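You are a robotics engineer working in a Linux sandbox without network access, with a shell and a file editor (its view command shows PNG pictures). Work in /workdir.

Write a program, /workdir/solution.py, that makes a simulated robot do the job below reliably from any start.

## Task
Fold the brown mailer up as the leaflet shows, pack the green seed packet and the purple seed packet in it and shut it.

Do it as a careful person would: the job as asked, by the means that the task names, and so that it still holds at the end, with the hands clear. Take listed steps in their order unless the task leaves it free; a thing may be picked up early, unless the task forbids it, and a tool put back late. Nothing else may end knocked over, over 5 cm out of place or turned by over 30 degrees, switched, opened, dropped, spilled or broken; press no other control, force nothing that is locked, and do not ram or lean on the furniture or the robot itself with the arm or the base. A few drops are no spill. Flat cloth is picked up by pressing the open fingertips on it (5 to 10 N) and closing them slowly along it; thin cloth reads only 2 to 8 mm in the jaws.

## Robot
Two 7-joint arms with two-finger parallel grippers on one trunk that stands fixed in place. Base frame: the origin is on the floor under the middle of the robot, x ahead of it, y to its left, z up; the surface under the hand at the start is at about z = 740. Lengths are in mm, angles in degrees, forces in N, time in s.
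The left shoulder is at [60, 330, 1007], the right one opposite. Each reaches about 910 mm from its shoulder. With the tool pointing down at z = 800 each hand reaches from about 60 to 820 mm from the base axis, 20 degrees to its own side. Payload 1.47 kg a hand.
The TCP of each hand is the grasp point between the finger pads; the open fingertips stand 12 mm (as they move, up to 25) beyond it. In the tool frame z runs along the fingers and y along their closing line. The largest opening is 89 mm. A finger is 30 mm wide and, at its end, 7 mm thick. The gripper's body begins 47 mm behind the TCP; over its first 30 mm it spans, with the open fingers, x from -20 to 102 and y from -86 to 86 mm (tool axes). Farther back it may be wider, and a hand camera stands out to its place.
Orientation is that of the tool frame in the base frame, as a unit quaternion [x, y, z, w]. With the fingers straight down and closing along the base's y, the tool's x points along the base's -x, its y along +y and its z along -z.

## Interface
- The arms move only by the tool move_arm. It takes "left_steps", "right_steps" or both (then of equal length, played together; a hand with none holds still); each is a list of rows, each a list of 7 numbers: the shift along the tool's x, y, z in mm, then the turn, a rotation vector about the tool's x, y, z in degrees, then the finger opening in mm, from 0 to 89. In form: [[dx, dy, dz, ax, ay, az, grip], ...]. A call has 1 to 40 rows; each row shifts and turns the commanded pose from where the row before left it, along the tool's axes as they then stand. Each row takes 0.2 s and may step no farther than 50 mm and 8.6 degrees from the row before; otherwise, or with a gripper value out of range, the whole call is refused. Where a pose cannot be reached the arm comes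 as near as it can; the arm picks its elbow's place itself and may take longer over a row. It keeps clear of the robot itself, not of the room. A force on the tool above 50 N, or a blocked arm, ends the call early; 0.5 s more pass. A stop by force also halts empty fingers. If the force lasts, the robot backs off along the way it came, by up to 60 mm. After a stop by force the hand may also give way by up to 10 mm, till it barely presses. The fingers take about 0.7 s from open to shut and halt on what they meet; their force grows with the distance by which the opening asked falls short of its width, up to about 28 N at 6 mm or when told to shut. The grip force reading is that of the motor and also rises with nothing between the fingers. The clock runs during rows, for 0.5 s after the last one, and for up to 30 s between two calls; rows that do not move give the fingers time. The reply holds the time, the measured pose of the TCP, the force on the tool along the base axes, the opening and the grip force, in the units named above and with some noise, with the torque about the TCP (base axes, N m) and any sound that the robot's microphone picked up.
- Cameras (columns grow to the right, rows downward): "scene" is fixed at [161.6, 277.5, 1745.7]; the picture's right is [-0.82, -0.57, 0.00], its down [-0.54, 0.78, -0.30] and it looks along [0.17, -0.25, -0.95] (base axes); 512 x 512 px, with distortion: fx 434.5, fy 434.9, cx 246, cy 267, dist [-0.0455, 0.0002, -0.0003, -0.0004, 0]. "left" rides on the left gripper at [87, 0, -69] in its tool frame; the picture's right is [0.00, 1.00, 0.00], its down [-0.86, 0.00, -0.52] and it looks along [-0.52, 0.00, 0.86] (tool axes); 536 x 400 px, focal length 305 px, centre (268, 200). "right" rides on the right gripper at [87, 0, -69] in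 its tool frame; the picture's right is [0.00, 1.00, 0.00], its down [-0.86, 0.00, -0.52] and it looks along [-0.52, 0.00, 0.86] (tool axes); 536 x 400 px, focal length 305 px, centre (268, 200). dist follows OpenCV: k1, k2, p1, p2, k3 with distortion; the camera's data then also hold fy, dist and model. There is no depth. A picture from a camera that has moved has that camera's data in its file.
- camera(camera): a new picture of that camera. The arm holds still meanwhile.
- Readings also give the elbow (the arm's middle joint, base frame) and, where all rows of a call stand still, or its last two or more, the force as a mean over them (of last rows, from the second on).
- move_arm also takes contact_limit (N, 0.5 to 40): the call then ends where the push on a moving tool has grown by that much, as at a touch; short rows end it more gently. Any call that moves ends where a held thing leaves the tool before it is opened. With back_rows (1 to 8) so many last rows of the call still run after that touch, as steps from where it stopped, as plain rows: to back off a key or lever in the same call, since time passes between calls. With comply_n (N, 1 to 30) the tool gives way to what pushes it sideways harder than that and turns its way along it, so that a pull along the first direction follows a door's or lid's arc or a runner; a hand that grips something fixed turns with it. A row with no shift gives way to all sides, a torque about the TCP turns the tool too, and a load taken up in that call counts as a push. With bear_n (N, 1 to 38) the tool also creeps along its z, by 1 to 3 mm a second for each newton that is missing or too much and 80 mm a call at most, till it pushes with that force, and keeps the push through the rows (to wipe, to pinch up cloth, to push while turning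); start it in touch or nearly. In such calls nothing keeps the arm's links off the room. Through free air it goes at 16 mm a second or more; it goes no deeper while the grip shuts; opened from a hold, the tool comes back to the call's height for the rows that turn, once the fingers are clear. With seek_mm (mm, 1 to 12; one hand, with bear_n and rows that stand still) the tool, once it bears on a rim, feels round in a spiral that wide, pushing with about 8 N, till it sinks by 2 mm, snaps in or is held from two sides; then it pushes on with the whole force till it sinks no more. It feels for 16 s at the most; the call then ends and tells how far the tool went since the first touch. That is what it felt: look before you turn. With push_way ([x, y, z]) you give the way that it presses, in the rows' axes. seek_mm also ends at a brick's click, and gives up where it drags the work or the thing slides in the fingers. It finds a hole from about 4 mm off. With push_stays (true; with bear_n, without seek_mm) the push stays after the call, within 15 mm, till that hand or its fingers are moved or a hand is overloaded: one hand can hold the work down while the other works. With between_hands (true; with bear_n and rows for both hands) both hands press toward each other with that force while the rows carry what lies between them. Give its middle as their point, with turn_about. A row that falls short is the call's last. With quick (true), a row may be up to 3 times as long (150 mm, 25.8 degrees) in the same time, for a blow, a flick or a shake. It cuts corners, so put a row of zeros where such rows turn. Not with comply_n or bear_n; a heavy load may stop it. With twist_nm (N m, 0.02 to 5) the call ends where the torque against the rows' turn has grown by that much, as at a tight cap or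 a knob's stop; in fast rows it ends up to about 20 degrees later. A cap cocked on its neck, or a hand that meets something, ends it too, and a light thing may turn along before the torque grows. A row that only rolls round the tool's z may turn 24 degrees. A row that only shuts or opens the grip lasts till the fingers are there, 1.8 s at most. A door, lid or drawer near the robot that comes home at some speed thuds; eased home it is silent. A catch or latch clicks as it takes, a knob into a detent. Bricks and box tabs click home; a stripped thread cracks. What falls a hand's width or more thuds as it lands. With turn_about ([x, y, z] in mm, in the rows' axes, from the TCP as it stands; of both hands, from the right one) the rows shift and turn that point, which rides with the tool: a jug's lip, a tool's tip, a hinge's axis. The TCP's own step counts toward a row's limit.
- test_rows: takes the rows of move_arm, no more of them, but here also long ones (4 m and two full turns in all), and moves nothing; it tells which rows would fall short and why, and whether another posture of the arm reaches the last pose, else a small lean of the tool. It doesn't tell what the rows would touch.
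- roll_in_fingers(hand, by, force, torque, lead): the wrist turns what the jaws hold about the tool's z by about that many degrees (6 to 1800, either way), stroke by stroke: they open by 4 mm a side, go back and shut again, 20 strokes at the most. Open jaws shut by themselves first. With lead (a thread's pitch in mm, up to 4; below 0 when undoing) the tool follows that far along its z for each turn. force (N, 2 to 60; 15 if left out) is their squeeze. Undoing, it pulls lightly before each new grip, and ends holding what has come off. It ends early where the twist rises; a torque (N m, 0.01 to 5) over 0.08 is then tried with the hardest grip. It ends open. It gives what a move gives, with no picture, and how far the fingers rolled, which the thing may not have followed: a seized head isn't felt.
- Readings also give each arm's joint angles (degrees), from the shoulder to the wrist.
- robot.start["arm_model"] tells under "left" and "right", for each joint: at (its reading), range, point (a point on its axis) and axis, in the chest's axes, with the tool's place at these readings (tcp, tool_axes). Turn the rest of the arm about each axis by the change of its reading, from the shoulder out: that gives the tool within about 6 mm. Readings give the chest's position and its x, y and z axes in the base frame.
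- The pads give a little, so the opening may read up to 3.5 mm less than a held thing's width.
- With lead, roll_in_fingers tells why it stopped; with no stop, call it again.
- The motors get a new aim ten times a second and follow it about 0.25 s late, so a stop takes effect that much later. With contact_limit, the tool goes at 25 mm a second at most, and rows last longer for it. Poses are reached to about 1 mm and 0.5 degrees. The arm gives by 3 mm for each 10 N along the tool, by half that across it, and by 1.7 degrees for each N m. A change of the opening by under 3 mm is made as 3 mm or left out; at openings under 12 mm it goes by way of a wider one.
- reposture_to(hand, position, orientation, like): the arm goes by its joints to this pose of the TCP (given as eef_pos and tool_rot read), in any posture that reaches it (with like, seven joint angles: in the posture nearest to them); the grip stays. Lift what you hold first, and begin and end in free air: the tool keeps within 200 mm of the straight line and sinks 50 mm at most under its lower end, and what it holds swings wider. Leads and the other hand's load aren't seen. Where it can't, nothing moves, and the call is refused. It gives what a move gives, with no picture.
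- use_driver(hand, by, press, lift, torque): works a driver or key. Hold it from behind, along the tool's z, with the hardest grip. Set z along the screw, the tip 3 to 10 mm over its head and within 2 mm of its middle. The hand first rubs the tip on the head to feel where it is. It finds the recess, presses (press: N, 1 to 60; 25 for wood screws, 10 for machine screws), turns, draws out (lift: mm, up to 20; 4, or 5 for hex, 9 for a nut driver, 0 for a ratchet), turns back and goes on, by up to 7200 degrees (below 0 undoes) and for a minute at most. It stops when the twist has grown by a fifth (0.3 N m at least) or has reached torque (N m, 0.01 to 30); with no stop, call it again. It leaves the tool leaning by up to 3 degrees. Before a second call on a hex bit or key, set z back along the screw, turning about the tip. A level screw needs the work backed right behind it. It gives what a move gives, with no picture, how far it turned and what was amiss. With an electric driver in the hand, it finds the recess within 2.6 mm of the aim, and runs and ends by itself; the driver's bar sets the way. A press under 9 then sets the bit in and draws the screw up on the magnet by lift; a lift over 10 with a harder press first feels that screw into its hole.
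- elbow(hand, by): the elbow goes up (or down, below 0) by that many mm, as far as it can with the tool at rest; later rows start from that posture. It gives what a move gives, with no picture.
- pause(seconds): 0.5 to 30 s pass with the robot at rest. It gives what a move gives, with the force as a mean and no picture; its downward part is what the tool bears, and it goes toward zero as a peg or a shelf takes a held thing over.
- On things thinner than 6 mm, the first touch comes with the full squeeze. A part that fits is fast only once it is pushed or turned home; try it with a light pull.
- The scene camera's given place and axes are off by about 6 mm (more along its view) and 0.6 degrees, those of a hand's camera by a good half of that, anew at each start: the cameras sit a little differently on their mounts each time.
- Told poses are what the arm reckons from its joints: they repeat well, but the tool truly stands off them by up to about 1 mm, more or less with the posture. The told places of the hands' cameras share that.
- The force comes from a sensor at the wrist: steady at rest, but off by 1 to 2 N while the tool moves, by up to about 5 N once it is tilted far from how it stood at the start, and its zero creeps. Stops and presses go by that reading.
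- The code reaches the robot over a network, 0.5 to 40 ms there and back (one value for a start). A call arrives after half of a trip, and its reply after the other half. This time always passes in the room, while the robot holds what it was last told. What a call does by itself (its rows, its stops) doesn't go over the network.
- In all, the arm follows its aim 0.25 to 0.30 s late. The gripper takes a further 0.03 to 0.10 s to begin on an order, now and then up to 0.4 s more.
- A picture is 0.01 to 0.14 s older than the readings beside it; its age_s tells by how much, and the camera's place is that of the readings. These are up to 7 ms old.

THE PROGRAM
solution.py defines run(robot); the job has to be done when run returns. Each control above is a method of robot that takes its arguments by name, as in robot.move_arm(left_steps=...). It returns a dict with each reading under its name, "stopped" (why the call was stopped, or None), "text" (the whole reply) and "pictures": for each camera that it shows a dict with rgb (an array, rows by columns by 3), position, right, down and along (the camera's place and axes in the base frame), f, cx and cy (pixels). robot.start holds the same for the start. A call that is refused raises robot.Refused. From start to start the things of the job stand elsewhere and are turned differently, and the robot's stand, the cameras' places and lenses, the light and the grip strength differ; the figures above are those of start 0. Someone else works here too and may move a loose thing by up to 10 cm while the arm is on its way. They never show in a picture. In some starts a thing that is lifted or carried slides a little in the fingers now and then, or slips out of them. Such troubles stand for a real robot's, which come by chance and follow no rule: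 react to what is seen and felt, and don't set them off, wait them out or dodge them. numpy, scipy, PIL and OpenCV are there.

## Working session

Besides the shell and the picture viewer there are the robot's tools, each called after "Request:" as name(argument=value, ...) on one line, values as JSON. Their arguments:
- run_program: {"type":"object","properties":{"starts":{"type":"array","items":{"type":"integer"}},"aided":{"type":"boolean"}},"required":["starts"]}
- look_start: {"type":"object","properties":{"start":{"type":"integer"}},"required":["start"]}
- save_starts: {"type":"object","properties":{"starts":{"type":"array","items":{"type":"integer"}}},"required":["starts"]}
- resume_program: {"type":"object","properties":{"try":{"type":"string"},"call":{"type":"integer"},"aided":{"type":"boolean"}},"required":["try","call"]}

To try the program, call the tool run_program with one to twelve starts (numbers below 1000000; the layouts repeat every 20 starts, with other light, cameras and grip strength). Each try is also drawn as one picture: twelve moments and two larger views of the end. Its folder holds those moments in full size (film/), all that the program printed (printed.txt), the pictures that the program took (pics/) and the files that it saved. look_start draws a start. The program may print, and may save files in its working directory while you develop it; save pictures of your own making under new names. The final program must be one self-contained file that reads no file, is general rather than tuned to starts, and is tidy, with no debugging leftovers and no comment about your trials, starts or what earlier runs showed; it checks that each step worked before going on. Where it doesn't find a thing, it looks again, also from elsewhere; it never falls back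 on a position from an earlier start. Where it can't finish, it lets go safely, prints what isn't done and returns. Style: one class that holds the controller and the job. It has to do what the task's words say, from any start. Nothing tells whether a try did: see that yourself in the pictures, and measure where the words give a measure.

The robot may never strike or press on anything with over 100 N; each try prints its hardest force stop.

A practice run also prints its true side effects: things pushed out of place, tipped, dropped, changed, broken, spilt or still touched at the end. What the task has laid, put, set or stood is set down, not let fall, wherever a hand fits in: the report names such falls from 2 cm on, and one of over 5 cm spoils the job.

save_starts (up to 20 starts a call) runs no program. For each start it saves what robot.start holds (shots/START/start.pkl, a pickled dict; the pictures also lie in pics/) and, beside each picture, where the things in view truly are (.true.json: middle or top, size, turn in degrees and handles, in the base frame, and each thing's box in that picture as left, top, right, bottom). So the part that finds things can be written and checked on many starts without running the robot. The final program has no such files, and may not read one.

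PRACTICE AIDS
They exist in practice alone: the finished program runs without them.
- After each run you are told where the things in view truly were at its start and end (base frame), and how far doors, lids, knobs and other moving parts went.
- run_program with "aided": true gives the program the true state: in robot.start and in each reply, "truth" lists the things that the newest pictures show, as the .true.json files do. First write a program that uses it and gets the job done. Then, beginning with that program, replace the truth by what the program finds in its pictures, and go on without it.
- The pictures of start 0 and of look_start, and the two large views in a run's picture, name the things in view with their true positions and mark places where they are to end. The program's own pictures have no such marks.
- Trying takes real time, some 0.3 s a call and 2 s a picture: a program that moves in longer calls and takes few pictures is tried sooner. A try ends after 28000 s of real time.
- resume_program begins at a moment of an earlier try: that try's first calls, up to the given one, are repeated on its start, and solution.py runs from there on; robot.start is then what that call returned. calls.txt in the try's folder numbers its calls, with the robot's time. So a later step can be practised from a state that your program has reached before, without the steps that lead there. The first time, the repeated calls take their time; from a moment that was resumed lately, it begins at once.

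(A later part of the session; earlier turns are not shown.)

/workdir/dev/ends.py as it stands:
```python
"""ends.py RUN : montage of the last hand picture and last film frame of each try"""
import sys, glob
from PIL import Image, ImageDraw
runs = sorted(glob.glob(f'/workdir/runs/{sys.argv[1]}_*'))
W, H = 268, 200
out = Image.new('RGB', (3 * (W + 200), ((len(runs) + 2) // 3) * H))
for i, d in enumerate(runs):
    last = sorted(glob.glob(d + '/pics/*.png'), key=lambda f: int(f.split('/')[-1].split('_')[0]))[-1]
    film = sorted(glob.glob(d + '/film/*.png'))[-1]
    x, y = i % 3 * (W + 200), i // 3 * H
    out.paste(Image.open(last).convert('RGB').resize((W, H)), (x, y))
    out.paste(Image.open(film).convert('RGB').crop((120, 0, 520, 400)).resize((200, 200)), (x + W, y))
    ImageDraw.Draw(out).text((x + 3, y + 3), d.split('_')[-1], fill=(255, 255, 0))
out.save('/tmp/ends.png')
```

Request:
run_program(starts=[800,822,843,864,885,906,927,951,972,994,1018], aided=false)

```text
start 800: the program ran to its end; ended at 1176 s after 710 calls; force stops 1, the hardest at 50 N; side effects: none; picture: runs/097_start800/film.png
truly, at the start (base frame, mm): brown mailer middle [304.0, 152.0, 741.0], turned -91.0 degrees; seed packet middle [263.0, -120.0, 749.0], turned 107.0 degrees; brown mailer inside top [308.0, 152.0, 743.0], turned -91.0 degrees; seed packet middle [455.0, -81.0, 749.0], turned -162.0 degrees; drive brush middle [436.0, -173.0, 769.0], turned -90.0 degrees; brown mailer left lid wing middle [463.0, 238.0, 741.0], turned to 0.0 degrees (shut 90.0, open 0.0); short brush middle [420.0, -241.0, 769.0], turned -90.0 degrees; brown mailer left back ear middle [384.0, 247.0, 741.0], turned to 0.0 degrees (shut 90.0, open 0.0); roller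 rest middle [420.0, -206.0, 747.0], turned -90.0 degrees; brown mailer lid middle [462.0, 149.0, 741.0], turned to -0.0 degrees (shut 90.0, open 0.0); brown mailer back wall middle [384.0, 151.0, 741.0], turned to -0.0 degrees (shut 90.0, open 0.0); brown mailer tuck flap middle [536.0, 148.0, 741.0], turned to -0.0 degrees (shut 90.0, open 0.0); brown mailer left outer wall middle [306.0, 261.0, 741.0], turned to -0.0 degrees (shut 90.0, open 0.0); brown mailer left wall top middle [307.0, 295.0, 741.0], turned to -0.0 degrees (shut 90.0, open 0.0); brown mailer left inner wall middle [307.0, 328.0, 741.0], turned to -0.0 degrees (shut 90.0, open 0.0); brown mailer right inner wall middle [301.0, -24.0, 741.0], turned to -0.0 degrees (shut 90.0, open 0.0)
truly, at the end (base frame, mm): brown mailer middle [434.0, 99.0, 741.0], turned -81.0 degrees; seed packet middle [435.0, 98.0, 752.0], turned -80.0 degrees; brown mailer inside top [438.0, 99.0, 743.0], turned -81.0 degrees; seed packet middle [435.0, 97.0, 770.0], turned -81.0 degrees; splash guard middle [316.0, -490.0, 790.0], turned -90.0 degrees; divider middle [395.0, 511.0, 789.0], turned 0.0 degrees; bearing keeper middle [309.0, -356.0, 758.0], turned 0.0 degrees; bearing keeper middle [257.0, -356.0, 758.0], turned 0.0 degrees; short slat middle [395.0, 545.0, 770.0], turned 0.0 degrees; brusher frame middle [457.0, -393.0, 791.0], turned -90.0 degrees; fittings board middle [285.0, -468.0, 752.0], turned -90.0 degrees; short slat middle [395.0, 579.0, 770.0], turned 0.0 degrees; short slat middle [395.0, 613.0, 770.0], turned 0.0 degrees; short brush middle [420.0, -241.0, 769.0], turned -90.0 degrees; short slat holder middle [395.0, 579.0, 750.0], turned -90.0 degrees; brown mailer left wall top middle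 [422.0, 173.0, 802.0], turned to 93.2 degrees (shut 90.0, open 0.0)
truly, parts that move: brown mailer left lid wing turns from 90 (shut) to 0 (open) degrees: 0 at the start, 0 to 163.2 on the way, 95.4 at the end; brown mailer left back ear turns from 90 (shut) to 0 (open) degrees: 0 at the start, -26.6 to 159.7 on the way, 89.4 at the end; brown mailer lid turns from 90 (shut) to 0 (open) degrees: -0 at the start, -86.5 to 91.5 on the way, 91.5 at the end; brown mailer back wall turns from 90 (shut) to 0 (open) degrees: -0 at the start, -0 to 147.4 on the way, 91.1 at the end; brown mailer tuck flap turns from 90 (shut) to 0 (open) degrees: -0 at the start, -1 to 116.9 on the way, 88.1 at the end; brown mailer left outer wall turns from 90 (shut) to 0 (open) degrees: -0 at the start, -0.3 to 90.5 on the way, 89.6 at the end; brown mailer left wall top turns from 90 (shut) to 0 (open) degrees: -0 at the start, -0.7 to 99.4 on the way, 93.2 at the end; brown mailer left inner wall turns from 90 (shut) to 0 (open) degrees: -0 at the start, -0 to 110 on the way, 86.2 at the end
fold the front wall up: stopped in row 1 (left hand): the force on the tool passed its limit at 50 N (the readings are from after the stop); the commanded pose is now the measured one
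The mailer is packed and shut.

start 822: the program ran to its end; ended at 1269 s after 812 calls; force stops 1, the hardest at 50 N; side effects: none; picture: runs/097_start822/film.png
truly, at the start (base frame, mm): brown mailer middle [457.0, 101.0, 741.0], turned -64.0 degrees; seed packet middle [386.0, -119.0, 749.0], turned -129.0 degrees; brown mailer inside top [460.0, 102.0, 743.0], turned -64.0 degrees; seed packet middle [605.0, -161.0, 749.0], turned 127.0 degrees; drive brush middle [536.0, -273.0, 769.0], turned -90.0 degrees; short brush middle [520.0, -341.0, 769.0], turned -90.0 degrees; roller rest middle [520.0, -306.0, 747.0], turned -90.0 degrees; brown mailer right inner wall middle [533.0, -58.0, 741.0], turned to -0.0 degrees (shut 90.0, open 0.0); brown mailer left back ear middle [485.0, 221.0, 741.0], turned to 0.0 degrees (shut 90.0, open 0.0); brown mailer left outer wall middle [409.0, 199.0, 741.0], turned to -0.0 degrees (shut 90.0, open 0.0); brown mailer right wall top middle [518.0, -28.0, 741.0], turned to -0.0 degrees (shut 90.0, open 0.0); brown mailer left wall top middle [395.0, 229.0, 741.0], turned to -0.0 degrees (shut 90.0, open 0.0); brown mailer back wall middle [528.0, 135.0, 741.0], turned to -0.0 degrees (shut 90.0, open 0.0); brown mailer left inner wall middle [380.0, 259.0, 741.0], turned to -0.0 degrees (shut 90.0, open 0.0); brown mailer left front ear middle [345.0, 154.0, 741.0], turned to -0.0 degrees (shut 90.0, open 0.0); brown mailer left lid wing middle [560.0, 249.0, 741.0], turned to 0.0 degrees (shut 90.0, open 0.0)
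truly, at the end (base frame, mm): brown mailer middle [555.0, 44.0, 741.0], turned -80.0 degrees; bearing keeper middle [357.0, -456.0, 758.0], turned 0.0 degrees; bearing keeper middle [409.0, -456.0, 758.0], turned 0.0 degrees; divider middle [495.0, 411.0, 789.0], turned 0.0 degrees; splash guard middle [416.0, -590.0, 790.0], turned -90.0 degrees; short slat middle [495.0, 445.0, 770.0], turned 0.0 degrees; short slat middle [495.0, 479.0, 770.0], turned 0.0 degrees; short slat middle [495.0, 513.0, 770.0], turned 0.0 degrees; fittings board middle [385.0, -568.0, 752.0], turned -90.0 degrees; short slat middle [495.0, 547.0, 770.0], turned 0.0 degrees; short brush middle [520.0, -341.0, 769.0], turned -90.0 degrees; short slat holder middle [495.0, 479.0, 750.0], turned -90.0 degrees; brusher frame middle [557.0, -493.0, 791.0], turned -90.0 degrees; drive brush middle [536.0, -273.0, 769.0], turned -90.0 degrees; roller rest middle [520.0, -306.0, 747.0], turned -90.0 degrees
truly, parts that move: brown mailer right inner wall turns from 90 (shut) to 0 (open) degrees: -0 at the start, -0 to 110 on the way, 86.4 at the end; brown mailer left back ear turns from 90 (shut) to 0 (open) degrees: 0 at the start, -27.2 to 163.1 on the way, 89.4 at the end; brown mailer left outer wall turns from 90 (shut) to 0 (open) degrees: -0 at the start, -0 to 90.5 on the way, 89.6 at the end; brown mailer right wall top turns from 90 (shut) to 0 (open) degrees: -0 at the start, -0.6 to 99.9 on the way, 93 at the end; brown mailer left wall top turns from 90 (shut) to 0 (open) degrees: -0 at the start, -0 to 99.5 on the way, 92.2 at the end; brown mailer back wall turns from 90 (shut) to 0 (open) degrees: -0 at the start, -0 to 147.6 on the way, 91 at the end; brown mailer left inner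 wall turns from 90 (shut) to 0 (open) degrees: -0 at the start, -0.1 to 109.4 on the way, 87.1 at the end; brown mailer left front ear turns from 90 (shut) to 0 (open) degrees: -0 at the start, -53.4 to 158.9 on the way, 89.4 at the end
fold the front wall up: stopped in row 2 (left hand): the force on the tool passed its limit at 50 N (the readings are from after the stop); the commanded pose is now the measured one
The mailer is packed and shut.

start 843: the program ran to its end; ended at 1184 s after 751 calls; force stops 0; side effects: none; picture: runs/097_start843/film.png
truly, at the start (base frame, mm): brown mailer middle [352.0, 25.0, 741.0], turned -54.0 degrees; seed packet middle [311.0, -291.0, 749.0], turned 109.0 degrees; brown mailer inside top [355.0, 28.0, 743.0], turned -54.0 degrees; seed packet middle [497.0, -255.0, 749.0], turned 69.0 degrees; brown mailer back wall middle [417.0, 72.0, 741.0], turned to -0.0 degrees (shut 90.0, open 0.0); brown mailer right back ear middle [472.0, -7.0, 741.0], turned to 0.0 degrees (shut 90.0, open 0.0); brown mailer lid middle [480.0, 118.0, 741.0], turned to -0.0 degrees (shut 90.0, open 0.0); brown mailer right lid wing middle [532.0, 46.0, 741.0], turned to 0.0 degrees (shut 90.0, open 0.0); brown mailer right outer wall middle [416.0, -63.0, 741.0], turned to -0.0 degrees (shut 90.0, open 0.0); brown mailer tuck flap middle [539.0, 161.0, 741.0], turned to -0.0 degrees (shut 90.0, open 0.0); brown mailer left back ear middle [359.0, 149.0, 741.0], turned to 0.0 degrees (shut 90.0, open 0.0); brown mailer left lid wing middle [427.0, 190.0, 741.0], turned to 0.0 degrees (shut 90.0, open 0.0); brown mailer right wall top middle [436.0, -90.0, 741.0], turned to -0.0 degrees (shut 90.0, open 0.0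); mailer leaflet middle [712.0, 50.0, 873.0], turned -90.0 degrees; drive brush middle [436.0, -373.0, 769.0], turned -90.0 degrees; brown mailer right inner wall middle [455.0, -117.0, 741.0], turned to -0.0 degrees (shut 90.0, open 0.0)
truly, at the end (base frame, mm): brown mailer middle [463.0, -49.0, 741.0], turned -99.0 degrees; short slat middle [395.0, 413.0, 770.0], turned 0.0 degrees; divider middle [395.0, 311.0, 789.0], turned 0.0 degrees; short slat middle [395.0, 379.0, 770.0], turned 0.0 degrees; short brush middle [420.0, -441.0, 769.0], turned -90.0 degrees; short slat middle [395.0, 345.0, 770.0], turned 0.0 degrees; drive brush middle [436.0, -373.0, 769.0], turned -90.0 degrees; short slat holder middle [395.0, 379.0, 750.0], turned -90.0 degrees; roller rest middle [420.0, -406.0, 747.0], turned -90.0 degrees; bearing keeper middle [309.0, -556.0, 758.0], turned 0.0 degrees; bearing keeper middle [257.0, -556.0, 758.0], turned 0.0 degrees; brusher frame middle [457.0, -593.0, 791.0], turned -90.0 degrees; splash guard middle [316.0, -690.0, 790.0], turned -90.0 degrees; fittings board middle [285.0, -668.0, 752.0], turned -90.0 degrees; brown mailer right wall top middle [452.0, -124.0, 802.0], turned to 93.0 degrees (shut 90.0, open 0.0); brown mailer right outer wall middle [451.0, -127.0, 772.0], turned to 89.6 degrees (shut 90.0, open 0.0)
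truly, parts that move: brown mailer back wall turns from 90 (shut) to 0 (open) degrees: -0 at the start, -0 to 148 on the way, 91 at the end; brown mailer right back ear turns from 90 (shut) to 0 (open) degrees: 0 at the start, -27.8 to 157.3 on the way, 89.5 at the end; brown mailer lid turns from 90 (shut) to 0 (open) degrees: -0 at the start, -86.2 to 91.5 on the way, 91.5 at the end; brown mailer right lid wing turns from 90 (shut) to 0 (open) degrees: 0 at the start, 0 to 164 on the way, 95.4 at the end; brown mailer right outer wall turns from 90 (shut) to 0 (open) degrees: -0 at the start, -0.1 to 90.6 on the way, 89.6 at the end; brown mailer tuck flap turns from 90 (shut) to 0 (open) degrees: -0 at the start, -0.7 to 117.1 on the way, 88.1 at the end; brown mailer left back ear turns from 90 (shut) to 0 (open) degrees: 0 at the start, -27.8 to 156.5 on the way, 89.4 at the end; brown mailer left lid wing turns from 90 (shut) to 0 (open) degrees: 0 at the start, 0 to 166.5 on the way, 96.5 at the end
The mailer is packed and shut.

start 864: the program ran to its end; ended at 1134 s after 696 calls; force stops 0; side effects: none; picture: runs/097_start864/film.png
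truly, at the start (base frame, mm): brown mailer middle [373.0, 126.0, 741.0], turned -78.0 degrees; seed packet middle [265.0, -90.0, 749.0], turned -85.0 degrees; brown mailer inside top [376.0, 127.0, 743.0], turned -78.0 degrees; seed packet middle [440.0, -169.0, 749.0], turned 63.0 degrees; brown mailer left lid wing middle [508.0, 246.0, 741.0], turned to 0.0 degrees (shut 90.0, open 0.0); brown mailer left back ear middle [429.0, 237.0, 741.0], turned to 0.0 degrees (shut 90.0, open 0.0); drive brush middle [436.0, -273.0, 769.0], turned -90.0 degrees; brown mailer lid middle [527.0, 159.0, 741.0], turned to -0.0 degrees (shut 90.0, open 0.0); brown mailer back wall middle [450.0, 143.0, 741.0], turned to -0.0 degrees (shut 90.0, open 0.0); divider middle [395.0, 411.0, 789.0], turned 0.0 degrees; brown mailer left outer wall middle [350.0, 233.0, 741.0], turned to -0.0 degrees (shut 90.0, open 0.0); brown mailer left wall top middle [343.0, 266.0, 741.0], turned to -0.0 degrees (shut 90.0, open 0.0); short brush middle [420.0, -341.0, 769.0], turned -90.0 degrees; brown mailer tuck flap middle [599.0, 174.0, 741.0], turned to -0.0 degrees (shut 90.0, open 0.0); roller rest middle [420.0, -306.0, 747.0], turned -90.0 degrees; brown mailer left inner wall middle [336.0, 298.0, 741.0], turned to -0.0 degrees (shut 90.0, open 0.0)
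truly, at the end (base frame, mm): brown mailer middle [481.0, 37.0, 741.0], turned -82.0 degrees; seed packet middle [482.0, 39.0, 752.0], turned 98.0 degrees; brown mailer inside top [485.0, 38.0, 743.0], turned -82.0 degrees; seed packet middle [481.0, 40.0, 770.0], turned -81.0 degrees; divider middle [395.0, 411.0, 789.0], turned 0.0 degrees; short slat middle [395.0, 445.0, 770.0], turned 0.0 degrees; bearing keeper middle [309.0, -456.0, 758.0], turned 0.0 degrees; short slat middle [395.0, 479.0, 770.0], turned 0.0 degrees; bearing keeper middle [257.0, -456.0, 758.0], turned 0.0 degrees; short slat middle [395.0, 513.0, 770.0], turned 0.0 degrees; short brush middle [420.0, -341.0, 769.0], turned -90.0 degrees; splash guard middle [316.0, -590.0, 790.0], turned -90.0 degrees; short slat middle [395.0, 547.0, 770.0], turned 0.0 degrees; short slat holder middle [395.0, 479.0, 750.0], turned -90.0 degrees; corner post middle [315.0, 626.0, 801.0], turned -180.0 degrees; brusher frame middle [457.0, -493.0, 791.0], turned -90.0 degrees
truly, parts that move: brown mailer left lid wing turns from 90 (shut) to 0 (open) degrees: 0 at the start, 0 to 161.8 on the way, 94 at the end; brown mailer left back ear turns from 90 (shut) to 0 (open) degrees: 0 at the start, -21.5 to 155.6 on the way, 89.4 at the end; brown mailer lid turns from 90 (shut) to 0 (open) degrees: -0 at the start, -84.8 to 91.5 on the way, 91.5 at the end; brown mailer back wall turns from 90 (shut) to 0 (open) degrees: -0 at the start, -0 to 145.6 on the way, 91.1 at the end; brown mailer left outer wall turns from 90 (shut) to 0 (open) degrees: -0 at the start, -0 to 90.5 on the way, 89.6 at the end; brown mailer left wall top turns from 90 (shut) to 0 (open) degrees: -0 at the start, -0 to 99.3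 on the way, 92.7 at the end; brown mailer tuck flap turns from 90 (shut) to 0 (open) degrees: -0 at the start, -0 to 115.9 on the way, 88.1 at the end; brown mailer left inner wall turns from 90 (shut) to 0 (open) degrees: -0 at the start, -0 to 110 on the way, 86.6 at the end
The mailer is packed and shut.

start 885: the program ran to its end; ended at 1160 s after 722 calls; force stops 0; side effects: none; picture: runs/097_start885/film.png
truly, at the start (base frame, mm): brown mailer middle [425.0, 211.0, 741.0], turned -58.0 degrees; seed packet middle [438.0, -33.0, 749.0], turned -47.0 degrees; brown mailer inside top [429.0, 213.0, 743.0], turned -58.0 degrees; seed packet middle [561.0, -67.0, 749.0], turned 110.0 degrees; drive brush middle [486.0, -173.0, 769.0], turned -90.0 degrees; short brush middle [470.0, -241.0, 769.0], turned -90.0 degrees; roller rest middle [470.0, -206.0, 747.0], turned -90.0 degrees; divider middle [445.0, 511.0, 789.0], turned 0.0 degrees; brown mailer left back ear middle [440.0, 334.0, 741.0], turned to 0.0 degrees (shut 90.0, open 0.0); brown mailer left wall top middle [350.0, 333.0, 741.0], turned to -0.0 degrees (shut 90.0, open 0.0); brown mailer left outer wall middle [367.0, 304.0, 741.0], turned to -0.0 degrees (shut 90.0, open 0.0); brown mailer left inner wall middle [332.0, 360.0, 741.0], turned to -0.0 degrees (shut 90.0, open 0.0); brown mailer left lid wing middle [511.0, 370.0, 741.0], turned to 0.0 degrees (shut 90.0, open 0.0); brown mailer back wall middle [493.0, 253.0, 741.0], turned to -0.0 degrees (shut 90.0, open 0.0); brown mailer left front ear middle [308.0, 252.0, 741.0], turned to -0.0 degrees (shut 90.0, open 0.0); short slat middle [445.0, 545.0, 770.0], turned 0.0 degrees
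truly, at the end (base frame, mm): brown mailer middle [434.0, 100.0, 741.0], turned -80.0 degrees; seed packet middle [436.0, 101.0, 752.0], turned 101.0 degrees; brown mailer inside top [438.0, 100.0, 743.0], turned -80.0 degrees; seed packet middle [436.0, 101.0, 770.0], turned -79.0 degrees; splash guard middle [366.0, -490.0, 790.0], turned -90.0 degrees; divider middle [445.0, 511.0, 789.0], turned 0.0 degrees; bearing keeper middle [307.0, -356.0, 758.0], turned 0.0 degrees; bearing keeper middle [359.0, -356.0, 758.0], turned 0.0 degrees; fittings board middle [335.0, -468.0, 752.0], turned -90.0 degrees; short slat middle [445.0, 545.0, 770.0], turned 0.0 degrees; brusher frame middle [507.0, -393.0, 791.0], turned -90.0 degrees; short slat middle [445.0, 579.0, 770.0], turned 0.0 degrees; brown mailer left wall top middle [420.0, 174.0, 802.0], turned to 92.8 degrees (shut 90.0, open 0.0); short slat middle [445.0, 613.0, 770.0], turned 0.0 degrees; short brush middle [470.0, -241.0, 769.0], turned -90.0 degrees; short slat holder middle [445.0, 579.0, 750.0], turned -90.0 degrees
truly, parts that move: brown mailer left back ear turns from 90 (shut) to 0 (open) degrees: 0 at the start, -17.4 to 157.8 on the way, 89.4 at the end; brown mailer left wall top turns from 90 (shut) to 0 (open) degrees: -0 at the start, -0 to 99.6 on the way, 92.8 at the end; brown mailer left outer wall turns from 90 (shut) to 0 (open) degrees: -0 at the start, -0 to 90.4 on the way, 89.6 at the end; brown mailer left inner wall turns from 90 (shut) to 0 (open) degrees: -0 at the start, -0.1 to 110.3 on the way, 86.5 at the end; brown mailer left lid wing turns from 90 (shut) to 0 (open) degrees: 0 at the start, 0 to 162.5 on the way, 94.6 at the end; brown mailer back wall turns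 from 90 (shut) to 0 (open) degrees: -0 at the start, -0 to 144 on the way, 91.1 at the end; brown mailer left front ear turns from 90 (shut) to 0 (open) degrees: -0 at the start, -53.1 to 161.1 on the way, 89.5 at the end; brown mailer right inner wall turns from 90 (shut) to 0 (open) degrees: -0 at the start, -0 to 101.9 on the way, 86.6 at the end
The mailer is packed and shut.

start 906: the program ran to its end; ended at 1116 s after 686 calls; force stops 0; side effects: none; picture: runs/097_start906/film.png
truly, at the start (base frame, mm): brown mailer middle [354.0, 115.0, 741.0], turned -110.0 degrees; seed packet middle [273.0, -160.0, 749.0], turned -71.0 degrees; brown mailer inside top [358.0, 114.0, 743.0], turned -110.0 degrees; seed packet middle [501.0, -171.0, 749.0], turned -14.0 degrees; divider middle [395.0, 361.0, 789.0], turned 0.0 degrees; brown mailer left outer wall middle [392.0, 217.0, 741.0], turned to -0.0 degrees (shut 90.0, open 0.0); brown mailer left wall top middle [404.0, 249.0, 741.0], turned to -0.0 degrees (shut 90.0, open 0.0); brown mailer left back ear middle [461.0, 178.0, 741.0], turned to 0.0 degrees (shut 90.0, open 0.0); brown mailer left inner wall middle [416.0, 280.0, 741.0], turned to -0.0 degrees (shut 90.0, open 0.0); brown mailer left front ear middle [315.0, 233.0, 741.0], turned to -0.0 degrees (shut 90.0, open 0.0); brown mailer back wall middle [429.0, 87.0, 741.0], turned to -0.0 degrees (shut 90.0, open 0.0); brown mailer left lid wing middle [533.0, 144.0, 741.0], turned to 0.0 degrees (shut 90.0, open 0.0); short slat middle [395.0, 395.0, 770.0], turned 0.0 degrees; brown mailer front wall middle [280.0, 143.0, 741.0], turned to 0.0 degrees (shut 90.0, open 0.0); brown mailer lid middle [502.0,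 60.0, 741.0], turned to -0.0 degrees (shut 90.0, open 0.0); short slat middle [395.0, 429.0, 770.0], turned 0.0 degrees
truly, at the end (base frame, mm): brown mailer middle [521.0, 41.0, 741.0], turned -90.0 degrees; divider middle [395.0, 361.0, 789.0], turned 0.0 degrees; short slat middle [395.0, 429.0, 770.0], turned 0.0 degrees; short slat middle [395.0, 395.0, 770.0], turned 0.0 degrees; corner post middle [315.0, 576.0, 801.0], turned -180.0 degrees; short slat middle [395.0, 463.0, 770.0], turned 0.0 degrees; short brush middle [420.0, -391.0, 769.0], turned -90.0 degrees; short slat middle [395.0, 497.0, 770.0], turned 0.0 degrees; bearing keeper middle [309.0, -506.0, 758.0], turned 0.0 degrees; bearing keeper middle [257.0, -506.0, 758.0], turned 0.0 degrees; drive brush middle [436.0, -323.0, 769.0], turned -90.0 degrees; short slat holder middle [395.0, 429.0, 750.0], turned -90.0 degrees; roller rest middle [420.0, -356.0, 747.0], turned -90.0 degrees; brusher frame middle [457.0, -543.0, 791.0], turned -90.0 degrees; splash guard middle [316.0, -640.0, 790.0], turned -90.0 degrees; fittings board middle [285.0, -618.0, 752.0], turned -90.0 degrees
truly, parts that move: brown mailer left outer wall turns from 90 (shut) to 0 (open) degrees: -0 at the start, -0.3 to 90.5 on the way, 89.6 at the end; brown mailer left wall top turns from 90 (shut) to 0 (open) degrees: -0 at the start, -0.7 to 99.5 on the way, 92.8 at the end; brown mailer left back ear turns from 90 (shut) to 0 (open) degrees: 0 at the start, -27.8 to 160.2 on the way, 89.4 at the end; brown mailer left inner wall turns from 90 (shut) to 0 (open) degrees: -0 at the start, -0 to 105.8 on the way, 86.6 at the end; brown mailer left front ear turns from 90 (shut) to 0 (open) degrees: -0 at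 the start, -37.8 to 162.2 on the way, 89.4 at the end; brown mailer back wall turns from 90 (shut) to 0 (open) degrees: -0 at the start, -0 to 148.3 on the way, 91.1 at the end; brown mailer left lid wing turns from 90 (shut) to 0 (open) degrees: 0 at the start, 0 to 169.7 on the way, 98.7 at the end; brown mailer front wall turns from 90 (shut) to 0 (open) degrees: 0 at the start, 0 to 149.2 on the way, 89.3 at the end
The mailer is packed and shut.

start 927: the program ran to its end; ended at 1093 s after 660 calls; force stops 0; side effects: none; picture: runs/097_start927/film.png
truly, at the start (base frame, mm): brown mailer middle [341.0, 143.0, 741.0], turned -88.0 degrees; seed packet middle [246.0, -73.0, 749.0], turned -6.0 degrees; brown mailer inside top [345.0, 143.0, 743.0], turned -88.0 degrees; seed packet middle [463.0, -40.0, 749.0], turned -101.0 degrees; drive brush middle [436.0, -173.0, 769.0], turned -90.0 degrees; short brush middle [420.0, -241.0, 769.0], turned -90.0 degrees; roller rest middle [420.0, -206.0, 747.0], turned -90.0 degrees; brown mailer right inner wall middle [348.0, -32.0, 741.0], turned to -0.0 degrees (shut 90.0, open 0.0); brown mailer right wall top middle [347.0, 0.0, 741.0], turned to -0.0 degrees (shut 90.0, open 0.0); brown mailer right back ear middle [423.0, 50.0, 741.0], turned to 0.0 degrees (shut 90.0, open 0.0); brown mailer right outer wall middle [345.0, 34.0, 741.0], turned to -0.0 degrees (shut 90.0, open 0.0); brown mailer right lid wing middle [502.0, 60.0, 741.0], turned to 0.0 degrees (shut 90.0, open 0.0); brown mailer left back ear middle [416.0, 242.0, 741.0], turned to 0.0 degrees (shut 90.0, open 0.0); brown mailer left outer wall middle [337.0, 252.0, 741.0], turned to -0.0 degrees (shut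 90.0, open 0.0); brown mailer left wall top middle [336.0, 286.0, 741.0], turned to -0.0 degrees (shut 90.0, open 0.0); brown mailer left inner wall middle [335.0, 319.0, 741.0], turned to -0.0 degrees (shut 90.0, open 0.0)
truly, at the end (base frame, mm): brown mailer middle [435.0, 99.0, 741.0], turned -81.0 degrees; seed packet middle [435.0, 99.0, 752.0], turned 99.0 degrees; brown mailer inside top [439.0, 100.0, 743.0], turned -81.0 degrees; seed packet middle [439.0, 99.0, 770.0], turned 99.0 degrees; splash guard middle [316.0, -490.0, 790.0], turned -90.0 degrees; divider middle [395.0, 511.0, 789.0], turned 0.0 degrees; bearing keeper middle [309.0, -356.0, 758.0], turned 0.0 degrees; bearing keeper middle [257.0, -356.0, 758.0], turned 0.0 degrees; brusher frame middle [457.0, -393.0, 791.0], turned -90.0 degrees; fittings board middle [285.0, -468.0, 752.0], turned -90.0 degrees; short slat middle [395.0, 545.0, 770.0], turned 0.0 degrees; short slat middle [395.0, 579.0, 770.0], turned 0.0 degrees; short brush middle [420.0, -241.0, 769.0], turned -90.0 degrees; short slat middle [395.0, 613.0, 770.0], turned 0.0 degrees; short slat holder middle [395.0, 579.0, 750.0], turned -90.0 degrees; brown mailer left wall top middle [423.0, 174.0, 802.0], turned to 93.2 degrees (shut 90.0, open 0.0)
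truly, parts that move: brown mailer right inner wall turns from 90 (shut) to 0 (open) degrees: -0 at the start, -0.1 to 116.5 on the way, 88.4 at the end; brown mailer right wall top turns from 90 (shut) to 0 (open) degrees: -0 at the start, -0.1 to 99.1 on the way, 91 at the end; brown mailer right back ear turns from 90 (shut) to 0 (open) degrees: 0 at the start, -26.1 to 157 on the way, 89.4 at the end; brown mailer right outer wall turns from 90 (shut) to 0 (open) degrees: -0 at the start, -0 to 90.5 on the way, 89.5 at the end; brown mailer right lid wing turns from 90 (shut) to 0 (open) degrees: 0 at the start, 0 to 164 on the way, 94.9 at the end; brown mailer left back ear turns from 90 (shut) to 0 (open) degrees: 0 at the start, -26.1 to 159.7 on the way, 89.4 at the end; brown mailer left outer wall turns from 90 (shut) to 0 (open) degrees: -0 at the start, -0.1 to 90.5 on the way, 89.6 at the end; brown mailer left wall top turns from 90 (shut) to 0 (open) degrees: -0 at the start, -0.7 to 99.4 on the way, 93.2 at the end
The mailer is packed and shut.

start 951: the program ran to its end; ended at 1154 s after 707 calls; force stops 0; side effects: none; picture: runs/097_start951/film.png
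truly, at the start (base frame, mm): brown mailer middle [420.0, 81.0, 741.0], turned -119.0 degrees; seed packet middle [352.0, -237.0, 749.0], turned 80.0 degrees; brown mailer inside top [423.0, 79.0, 743.0], turned -119.0 degrees; seed packet middle [517.0, -215.0, 749.0], turned 7.0 degrees; brown mailer left back ear middle [535.0, 127.0, 741.0], turned to 0.0 degrees (shut 90.0, open 0.0); brown mailer left inner wall middle [505.0, 234.0, 741.0], turned to -0.0 degrees (shut 90.0, open 0.0); brown mailer left wall top middle [489.0, 206.0, 741.0], turned to -0.0 degrees (shut 90.0, open 0.0); brown mailer left outer wall middle [473.0, 176.0, 741.0], turned to -0.0 degrees (shut 90.0, open 0.0); brown mailer left lid wing middle [600.0, 82.0, 741.0], turned to 0.0 degrees (shut 90.0, open 0.0); divider middle [445.0, 361.0, 789.0], turned 0.0 degrees; brown mailer back wall middle [489.0, 42.0, 741.0], turned to -0.0 degrees (shut 90.0, open 0.0); brown mailer left front ear middle [398.0, 203.0, 741.0], turned to -0.0 degrees (shut 90.0, open 0.0); brown mailer lid middle [557.0, 4.0, 741.0], turned to -0.0 degrees (shut 90.0, open 0.0); short slat middle [445.0, 395.0, 770.0], turned 0.0 degrees; brown mailer tuck flap middle [622.0, -32.0, 741.0], turned to -0.0 degrees (shut 90.0, open 0.0); brown mailer front wall middle [350.0, 119.0, 741.0], turned to 0.0 degrees (shut 90.0, open 0.0)
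truly, at the end (base frame, mm): brown mailer middle [552.0, 71.0, 741.0], turned -80.0 degrees; divider middle [445.0, 361.0, 789.0], turned 0.0 degrees; corner post middle [365.0, 576.0, 801.0], turned -180.0 degrees; short slat middle [445.0, 429.0, 770.0], turned 0.0 degrees; bearing keeper middle [307.0, -506.0, 758.0], turned 0.0 degrees; bearing keeper middle [359.0, -506.0, 758.0], turned 0.0 degrees; short slat middle [445.0, 395.0, 770.0], turned 0.0 degrees; short slat middle [445.0, 463.0, 770.0], turned 0.0 degrees; short slat middle [445.0, 497.0, 770.0], turned 0.0 degrees; short brush middle [470.0, -391.0, 769.0], turned -90.0 degrees; short slat holder middle [445.0, 429.0, 750.0], turned -90.0 degrees; drive brush middle [486.0, -323.0, 769.0], turned -90.0 degrees; splash guard middle [366.0, -640.0, 790.0], turned -90.0 degrees; roller rest middle [470.0, -356.0, 747.0], turned -90.0 degrees; fittings board middle [335.0, -618.0, 752.0], turned -90.0 degrees; post holder middle [337.0, 657.0, 749.0], turned -90.0 degrees
truly, parts that move: brown mailer left back ear turns from 90 (shut) to 0 (open) degrees: 0 at the start, -27.8 to 157.6 on the way, 89.4 at the end; brown mailer left inner wall turns from 90 (shut) to 0 (open) degrees: -0 at the start, -0.1 to 111 on the way, 87.3 at the end; brown mailer left wall top turns from 90 (shut) to 0 (open) degrees: -0 at the start, -0 to 99.7 on the way, 92 at the end; brown mailer left outer wall turns from 90 (shut) to 0 (open) degrees: -0 at the start, -0 to 90.5 on the way, 89.6 at the end; brown mailer left lid wing turns from 90 (shut) to 0 (open) degrees: 0 at the start, 0 to 165.5 on the way, 95.7 at the end; brown mailer back wall turns from 90 (shut) to 0 (open) degrees: -0 at the start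, -0 to 148.2 on the way, 91.1 at the end; brown mailer left front ear turns from 90 (shut) to 0 (open) degrees: -0 at the start, -48.6 to 163 on the way, 89.4 at the end; brown mailer lid turns from 90 (shut) to 0 (open) degrees: -0 at the start, -87.8 to 91.5 on the way, 91.5 at the end
The mailer is packed and shut.

start 972: the program ran to its end; ended at 1372 s after 855 calls; force stops 0; side effects: none; picture: runs/097_start972/film.png
truly, at the start (base frame, mm): brown mailer middle [486.0, 199.0, 741.0], turned -120.0 degrees; seed packet middle [462.0, -54.0, 749.0], turned 60.0 degrees; brown mailer inside top [489.0, 197.0, 743.0], turned -120.0 degrees; seed packet middle [583.0, -117.0, 749.0], turned 165.0 degrees; brown mailer right inner wall middle [397.0, 47.0, 741.0], turned to -0.0 degrees (shut 90.0, open 0.0); drive brush middle [536.0, -223.0, 769.0], turned -90.0 degrees; brown mailer right wall top middle [414.0, 76.0, 741.0], turned to -0.0 degrees (shut 90.0, open 0.0); brown mailer right back ear middle [504.0, 77.0, 741.0], turned to 0.0 degrees (shut 90.0, open 0.0); brown mailer right lid wing middle [576.0, 43.0, 741.0], turned to 0.0 degrees (shut 90.0, open 0.0); brown mailer right outer wall middle [431.0, 105.0, 741.0], turned to -0.0 degrees (shut 90.0, open 0.0); roller rest middle [520.0, -256.0, 747.0], turned -90.0 degrees; short brush middle [520.0, -291.0, 769.0], turned -90.0 degrees; brown mailer front wall middle [417.0, 239.0, 741.0], turned to 0.0 degrees (shut 90.0, open 0.0); brown mailer right front ear middle [370.0, 155.0, 741.0], turned to -0.0 degrees (shut 90.0, open 0.0); brown mailer back wall middle [554.0, 159.0, 741.0], turned to -0.0 degrees (shut 90.0, open 0.0); brown mailer lid middle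 [622.0, 120.0, 741.0], turned to -0.0 degrees (shut 90.0, open 0.0)
truly, at the end (base frame, mm): brown mailer middle [542.0, 100.0, 741.0], turned -80.0 degrees; bearing keeper middle [357.0, -406.0, 758.0], turned 0.0 degrees; splash guard middle [416.0, -540.0, 790.0], turned -90.0 degrees; bearing keeper middle [409.0, -406.0, 758.0], turned 0.0 degrees; divider middle [495.0, 461.0, 789.0], turned 0.0 degrees; fittings board middle [385.0, -518.0, 752.0], turned -90.0 degrees; short slat middle [495.0, 563.0, 770.0], turned 0.0 degrees; short brush middle [520.0, -291.0, 769.0], turned -90.0 degrees; brusher frame middle [557.0, -443.0, 791.0], turned -90.0 degrees; corner post middle [415.0, 676.0, 801.0], turned -180.0 degrees; short slat middle [495.0, 597.0, 770.0], turned 0.0 degrees; drive brush middle [536.0, -223.0, 769.0], turned -90.0 degrees; roller rest middle [520.0, -256.0, 747.0], turned -90.0 degrees; brown mailer left wall top middle [528.0, 174.0, 802.0], turned to 91.7 degrees (shut 90.0, open 0.0); brown mailer left outer wall middle [528.0, 178.0, 772.0], turned to 89.5 degrees (shut 90.0, open 0.0); brown mailer left inner wall middle [529.0, 171.0, 773.0], turned to 87.6 degrees (shut 90.0, open 0.0)
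truly, parts that move: brown mailer right inner wall turns from 90 (shut) to 0 (open) degrees: -0 at the start, -0 to 113.9 on the way, 86.7 at the end; brown mailer right wall top turns from 90 (shut) to 0 (open) degrees: -0 at the start, -0.7 to 98.6 on the way, 92.6 at the end; brown mailer right back ear turns from 90 (shut) to 0 (open) degrees: 0 at the start, -20.7 to 158 on the way, 89.4 at the end; brown mailer right lid wing turns from 90 (shut) to 0 (open) degrees: 0 at the start, 0 to 162.1 on the way, 94 at the end; brown mailer right outer wall turns from 90 (shut) to 0 (open) degrees: -0 at the start, -0.1 to 90.6 on the way, 89.6 at the end; brown mailer front wall turns from 90 (shut) to 0 (open) degrees: 0 at the start, 0 to 149.5 on the way, 89.3 at the end; brown mailer right front ear turns from 90 (shut) to 0 (open) degrees: -0 at the start, -39 to 164 on the way, 89.6 at the end; brown mailer back wall turns from 90 (shut) to 0 (open) degrees: -0 at the start, -0 to 145.3 on the way, 91 at the end
fold the second side: the left wall stands at 0 degrees only
The mailer is packed and shut.

start 994: the program ran to its end; ended at 1187 s after 749 calls; force stops 0; side effects: none; picture: runs/097_start994/film.png
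truly, at the start (base frame, mm): brown mailer middle [407.0, 93.0, 741.0], turned -118.0 degrees; seed packet middle [383.0, -242.0, 749.0], turned 110.0 degrees; brown mailer inside top [410.0, 91.0, 743.0], turned -118.0 degrees; seed packet middle [493.0, -173.0, 749.0], turned -152.0 degrees; brown mailer left outer wall middle [457.0, 189.0, 741.0], turned to -0.0 degrees (shut 90.0, open 0.0); brown mailer left wall top middle [473.0, 219.0, 741.0], turned to -0.0 degrees (shut 90.0, open 0.0); brown mailer left front ear middle [382.0, 214.0, 741.0], turned to -0.0 degrees (shut 90.0, open 0.0); drive brush middle [436.0, -323.0, 769.0], turned -90.0 degrees; brown mailer left back ear middle [521.0, 142.0, 741.0], turned to 0.0 degrees (shut 90.0, open 0.0); brown mailer left inner wall middle [488.0, 248.0, 741.0], turned to -0.0 degrees (shut 90.0, open 0.0); brown mailer front wall middle [337.0, 129.0, 741.0], turned to 0.0 degrees (shut 90.0, open 0.0); divider middle [395.0, 361.0, 789.0], turned 0.0 degrees; brown mailer back wall middle [477.0, 56.0, 741.0], turned to -0.0 degrees (shut 90.0, open 0.0); brown mailer right lid wing middle [505.0, -59.0, 741.0], turned to 0.0 degrees (shut 90.0, open 0.0); brown mailer left lid wing middle [587.0, 99.0, 741.0], turned to 0.0 degrees (shut 90.0, open 0.0); brown mailer right back ear middle [431.0, -29.0, 741.0], turned to 0.0 degrees (shut 90.0, open 0.0)
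truly, at the end (base frame, mm): brown mailer middle [537.0, 87.0, 741.0], turned -80.0 degrees; divider middle [395.0, 361.0, 789.0], turned 0.0 degrees; short slat middle [395.0, 429.0, 770.0], turned 0.0 degrees; short slat middle [395.0, 395.0, 770.0], turned 0.0 degrees; short slat middle [395.0, 463.0, 770.0], turned 0.0 degrees; short brush middle [420.0, -391.0, 769.0], turned -90.0 degrees; bearing keeper middle [309.0, -506.0, 758.0], turned 0.0 degrees; bearing keeper middle [257.0, -506.0, 758.0], turned 0.0 degrees; drive brush middle [436.0, -323.0, 769.0], turned -90.0 degrees; short slat holder middle [395.0, 429.0, 750.0], turned -90.0 degrees; roller rest middle [420.0, -356.0, 747.0], turned -90.0 degrees; brusher frame middle [457.0, -543.0, 791.0], turned -90.0 degrees; splash guard middle [316.0, -640.0, 790.0], turned -90.0 degrees; fittings board middle [285.0, -618.0, 752.0], turned -90.0 degrees; brown mailer left wall top middle [523.0, 161.0, 802.0], turned to 92.3 degrees (shut 90.0, open 0.0); brown mailer left outer wall middle [523.0, 164.0, 772.0], turned to 89.6 degrees (shut 90.0, open 0.0)
truly, parts that move: brown mailer left outer wall turns from 90 (shut) to 0 (open) degrees: -0 at the start, -0.4 to 90.5 on the way, 89.6 at the end; brown mailer left wall top turns from 90 (shut) to 0 (open) degrees: -0 at the start, -0.7 to 99.6 on the way, 92.3 at the end; brown mailer left front ear turns from 90 (shut) to 0 (open) degrees: -0 at the start, -45.5 to 162.2 on the way, 89.4 at the end; brown mailer left back ear turns from 90 (shut) to 0 (open) degrees: 0 at the start, -26.9 to 157.5 on the way, 89.4 at the end; brown mailer left inner wall turns from 90 (shut) to 0 (open) degrees: -0 at the start, -0 to 110.1 on the way, 87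 at the end; brown mailer front wall turns from 90 (shut) to 0 (open) degrees: 0 at the start, 0 to 151.1 on the way, 89.3 at the end; brown mailer back wall turns from 90 (shut) to 0 (open) degrees: -0 at the start, -0 to 147.5 on the way, 91.1 at the end; brown mailer right lid wing turns from 90 (shut) to 0 (open) degrees: 0 at the start, 0 to 162 on the way, 94 at the end
The mailer is packed and shut.

start 1018: the program ran to its end; ended at 1169 s after 735 calls; force stops 0; side effects: none; picture: runs/097_start1018/film.png
truly, at the start (base frame, mm): brown mailer middle [428.0, 152.0, 741.0], turned -114.0 degrees; seed packet middle [388.0, -179.0, 749.0], turned -167.0 degrees; brown mailer inside top [432.0, 151.0, 743.0], turned -114.0 degrees; seed packet middle [552.0, -143.0, 749.0], turned 121.0 degrees; drive brush middle [536.0, -273.0, 769.0], turned -90.0 degrees; brown mailer right inner wall middle [358.0, -9.0, 741.0], turned to -0.0 degrees (shut 90.0, open 0.0); brown mailer right back ear middle [461.0, 33.0, 741.0], turned to 0.0 degrees (shut 90.0, open 0.0); brown mailer right lid wing middle [537.0, 8.0, 741.0], turned to 0.0 degrees (shut 90.0, open 0.0); brown mailer right wall top middle [371.0, 21.0, 741.0], turned to -0.0 degrees (shut 90.0, open 0.0); roller rest middle [520.0, -306.0, 747.0], turned -90.0 degrees; short brush middle [520.0, -341.0, 769.0], turned -90.0 degrees; brown mailer right outer wall middle [385.0, 52.0, 741.0], turned to -0.0 degrees (shut 90.0, open 0.0); brown mailer front wall middle [356.0, 184.0, 741.0], turned to 0.0 degrees (shut 90.0, open 0.0); brown mailer back wall middle [501.0, 120.0, 741.0], turned to -0.0 degrees (shut 90.0, open 0.0); brown mailer left outer wall middle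 [472.0, 252.0, 741.0], turned to -0.0 degrees (shut 90.0, open 0.0); brown mailer left front ear middle [395.0, 272.0, 741.0], turned to -0.0 degrees (shut 90.0, open 0.0)
truly, at the end (base frame, mm): brown mailer middle [555.0, 41.0, 741.0], turned -80.0 degrees; bearing keeper middle [357.0, -456.0, 758.0], turned 0.0 degrees; bearing keeper middle [409.0, -456.0, 758.0], turned 0.0 degrees; divider middle [495.0, 411.0, 789.0], turned 0.0 degrees; splash guard middle [416.0, -590.0, 790.0], turned -90.0 degrees; short slat middle [495.0, 445.0, 770.0], turned 0.0 degrees; short slat middle [495.0, 479.0, 770.0], turned 0.0 degrees; short slat middle [495.0, 513.0, 770.0], turned 0.0 degrees; fittings board middle [385.0, -568.0, 752.0], turned -90.0 degrees; short brush middle [520.0, -341.0, 769.0], turned -90.0 degrees; short slat holder middle [495.0, 479.0, 750.0], turned -90.0 degrees; drive brush middle [536.0, -273.0, 769.0], turned -90.0 degrees
truly, parts that move: brown mailer right inner wall turns from 90 (shut) to 0 (open) degrees: -0 at the start, -0 to 111.2 on the way, 86.2 at the end; brown mailer right back ear turns from 90 (shut) to 0 (open) degrees: 0 at the start, -27.8 to 155.6 on the way, 89.6 at the end; brown mailer right lid wing turns from 90 (shut) to 0 (open) degrees: 0 at the start, 0 to 159.6 on the way, 92.8 at the end; brown mailer right wall top turns from 90 (shut) to 0 (open) degrees: -0 at the start, -0.7 to 99.3 on the way, 93.1 at the end; brown mailer right outer wall turns from 90 (shut) to 0 (open) degrees: -0 at the start, -0.1 to 90.6 on the way, 89.6 at the end; brown mailer front wall turns from 90 (shut) to 0 (open) degrees: 0 at the start, 0 to 148.6 on the way, 89.3 at the end; brown mailer back wall turns from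 90 (shut) to 0 (open) degrees: -0 at the start, -0 to 147.8 on the way, 91.1 at the end; brown mailer left outer wall turns from 90 (shut) to 0 (open) degrees: -0 at the start, -0 to 90.5 on the way, 89.5 at the end
The mailer is packed and shut.
```

```bash
cd /workdir && cp solution.py /tmp/sol_097.py && rm -rf /tmp/src_097 && cp -r src /tmp/src_097 && python dev/ends.py 097 && ls runs/097_start800 && grep -n -i "stop" runs/097_start800/calls.txt | head; grep -n -i "stop" runs/097_start822/calls.txt | head
```

```text
calls.txt
film
film.png
pics
printed.txt
solution.py
```

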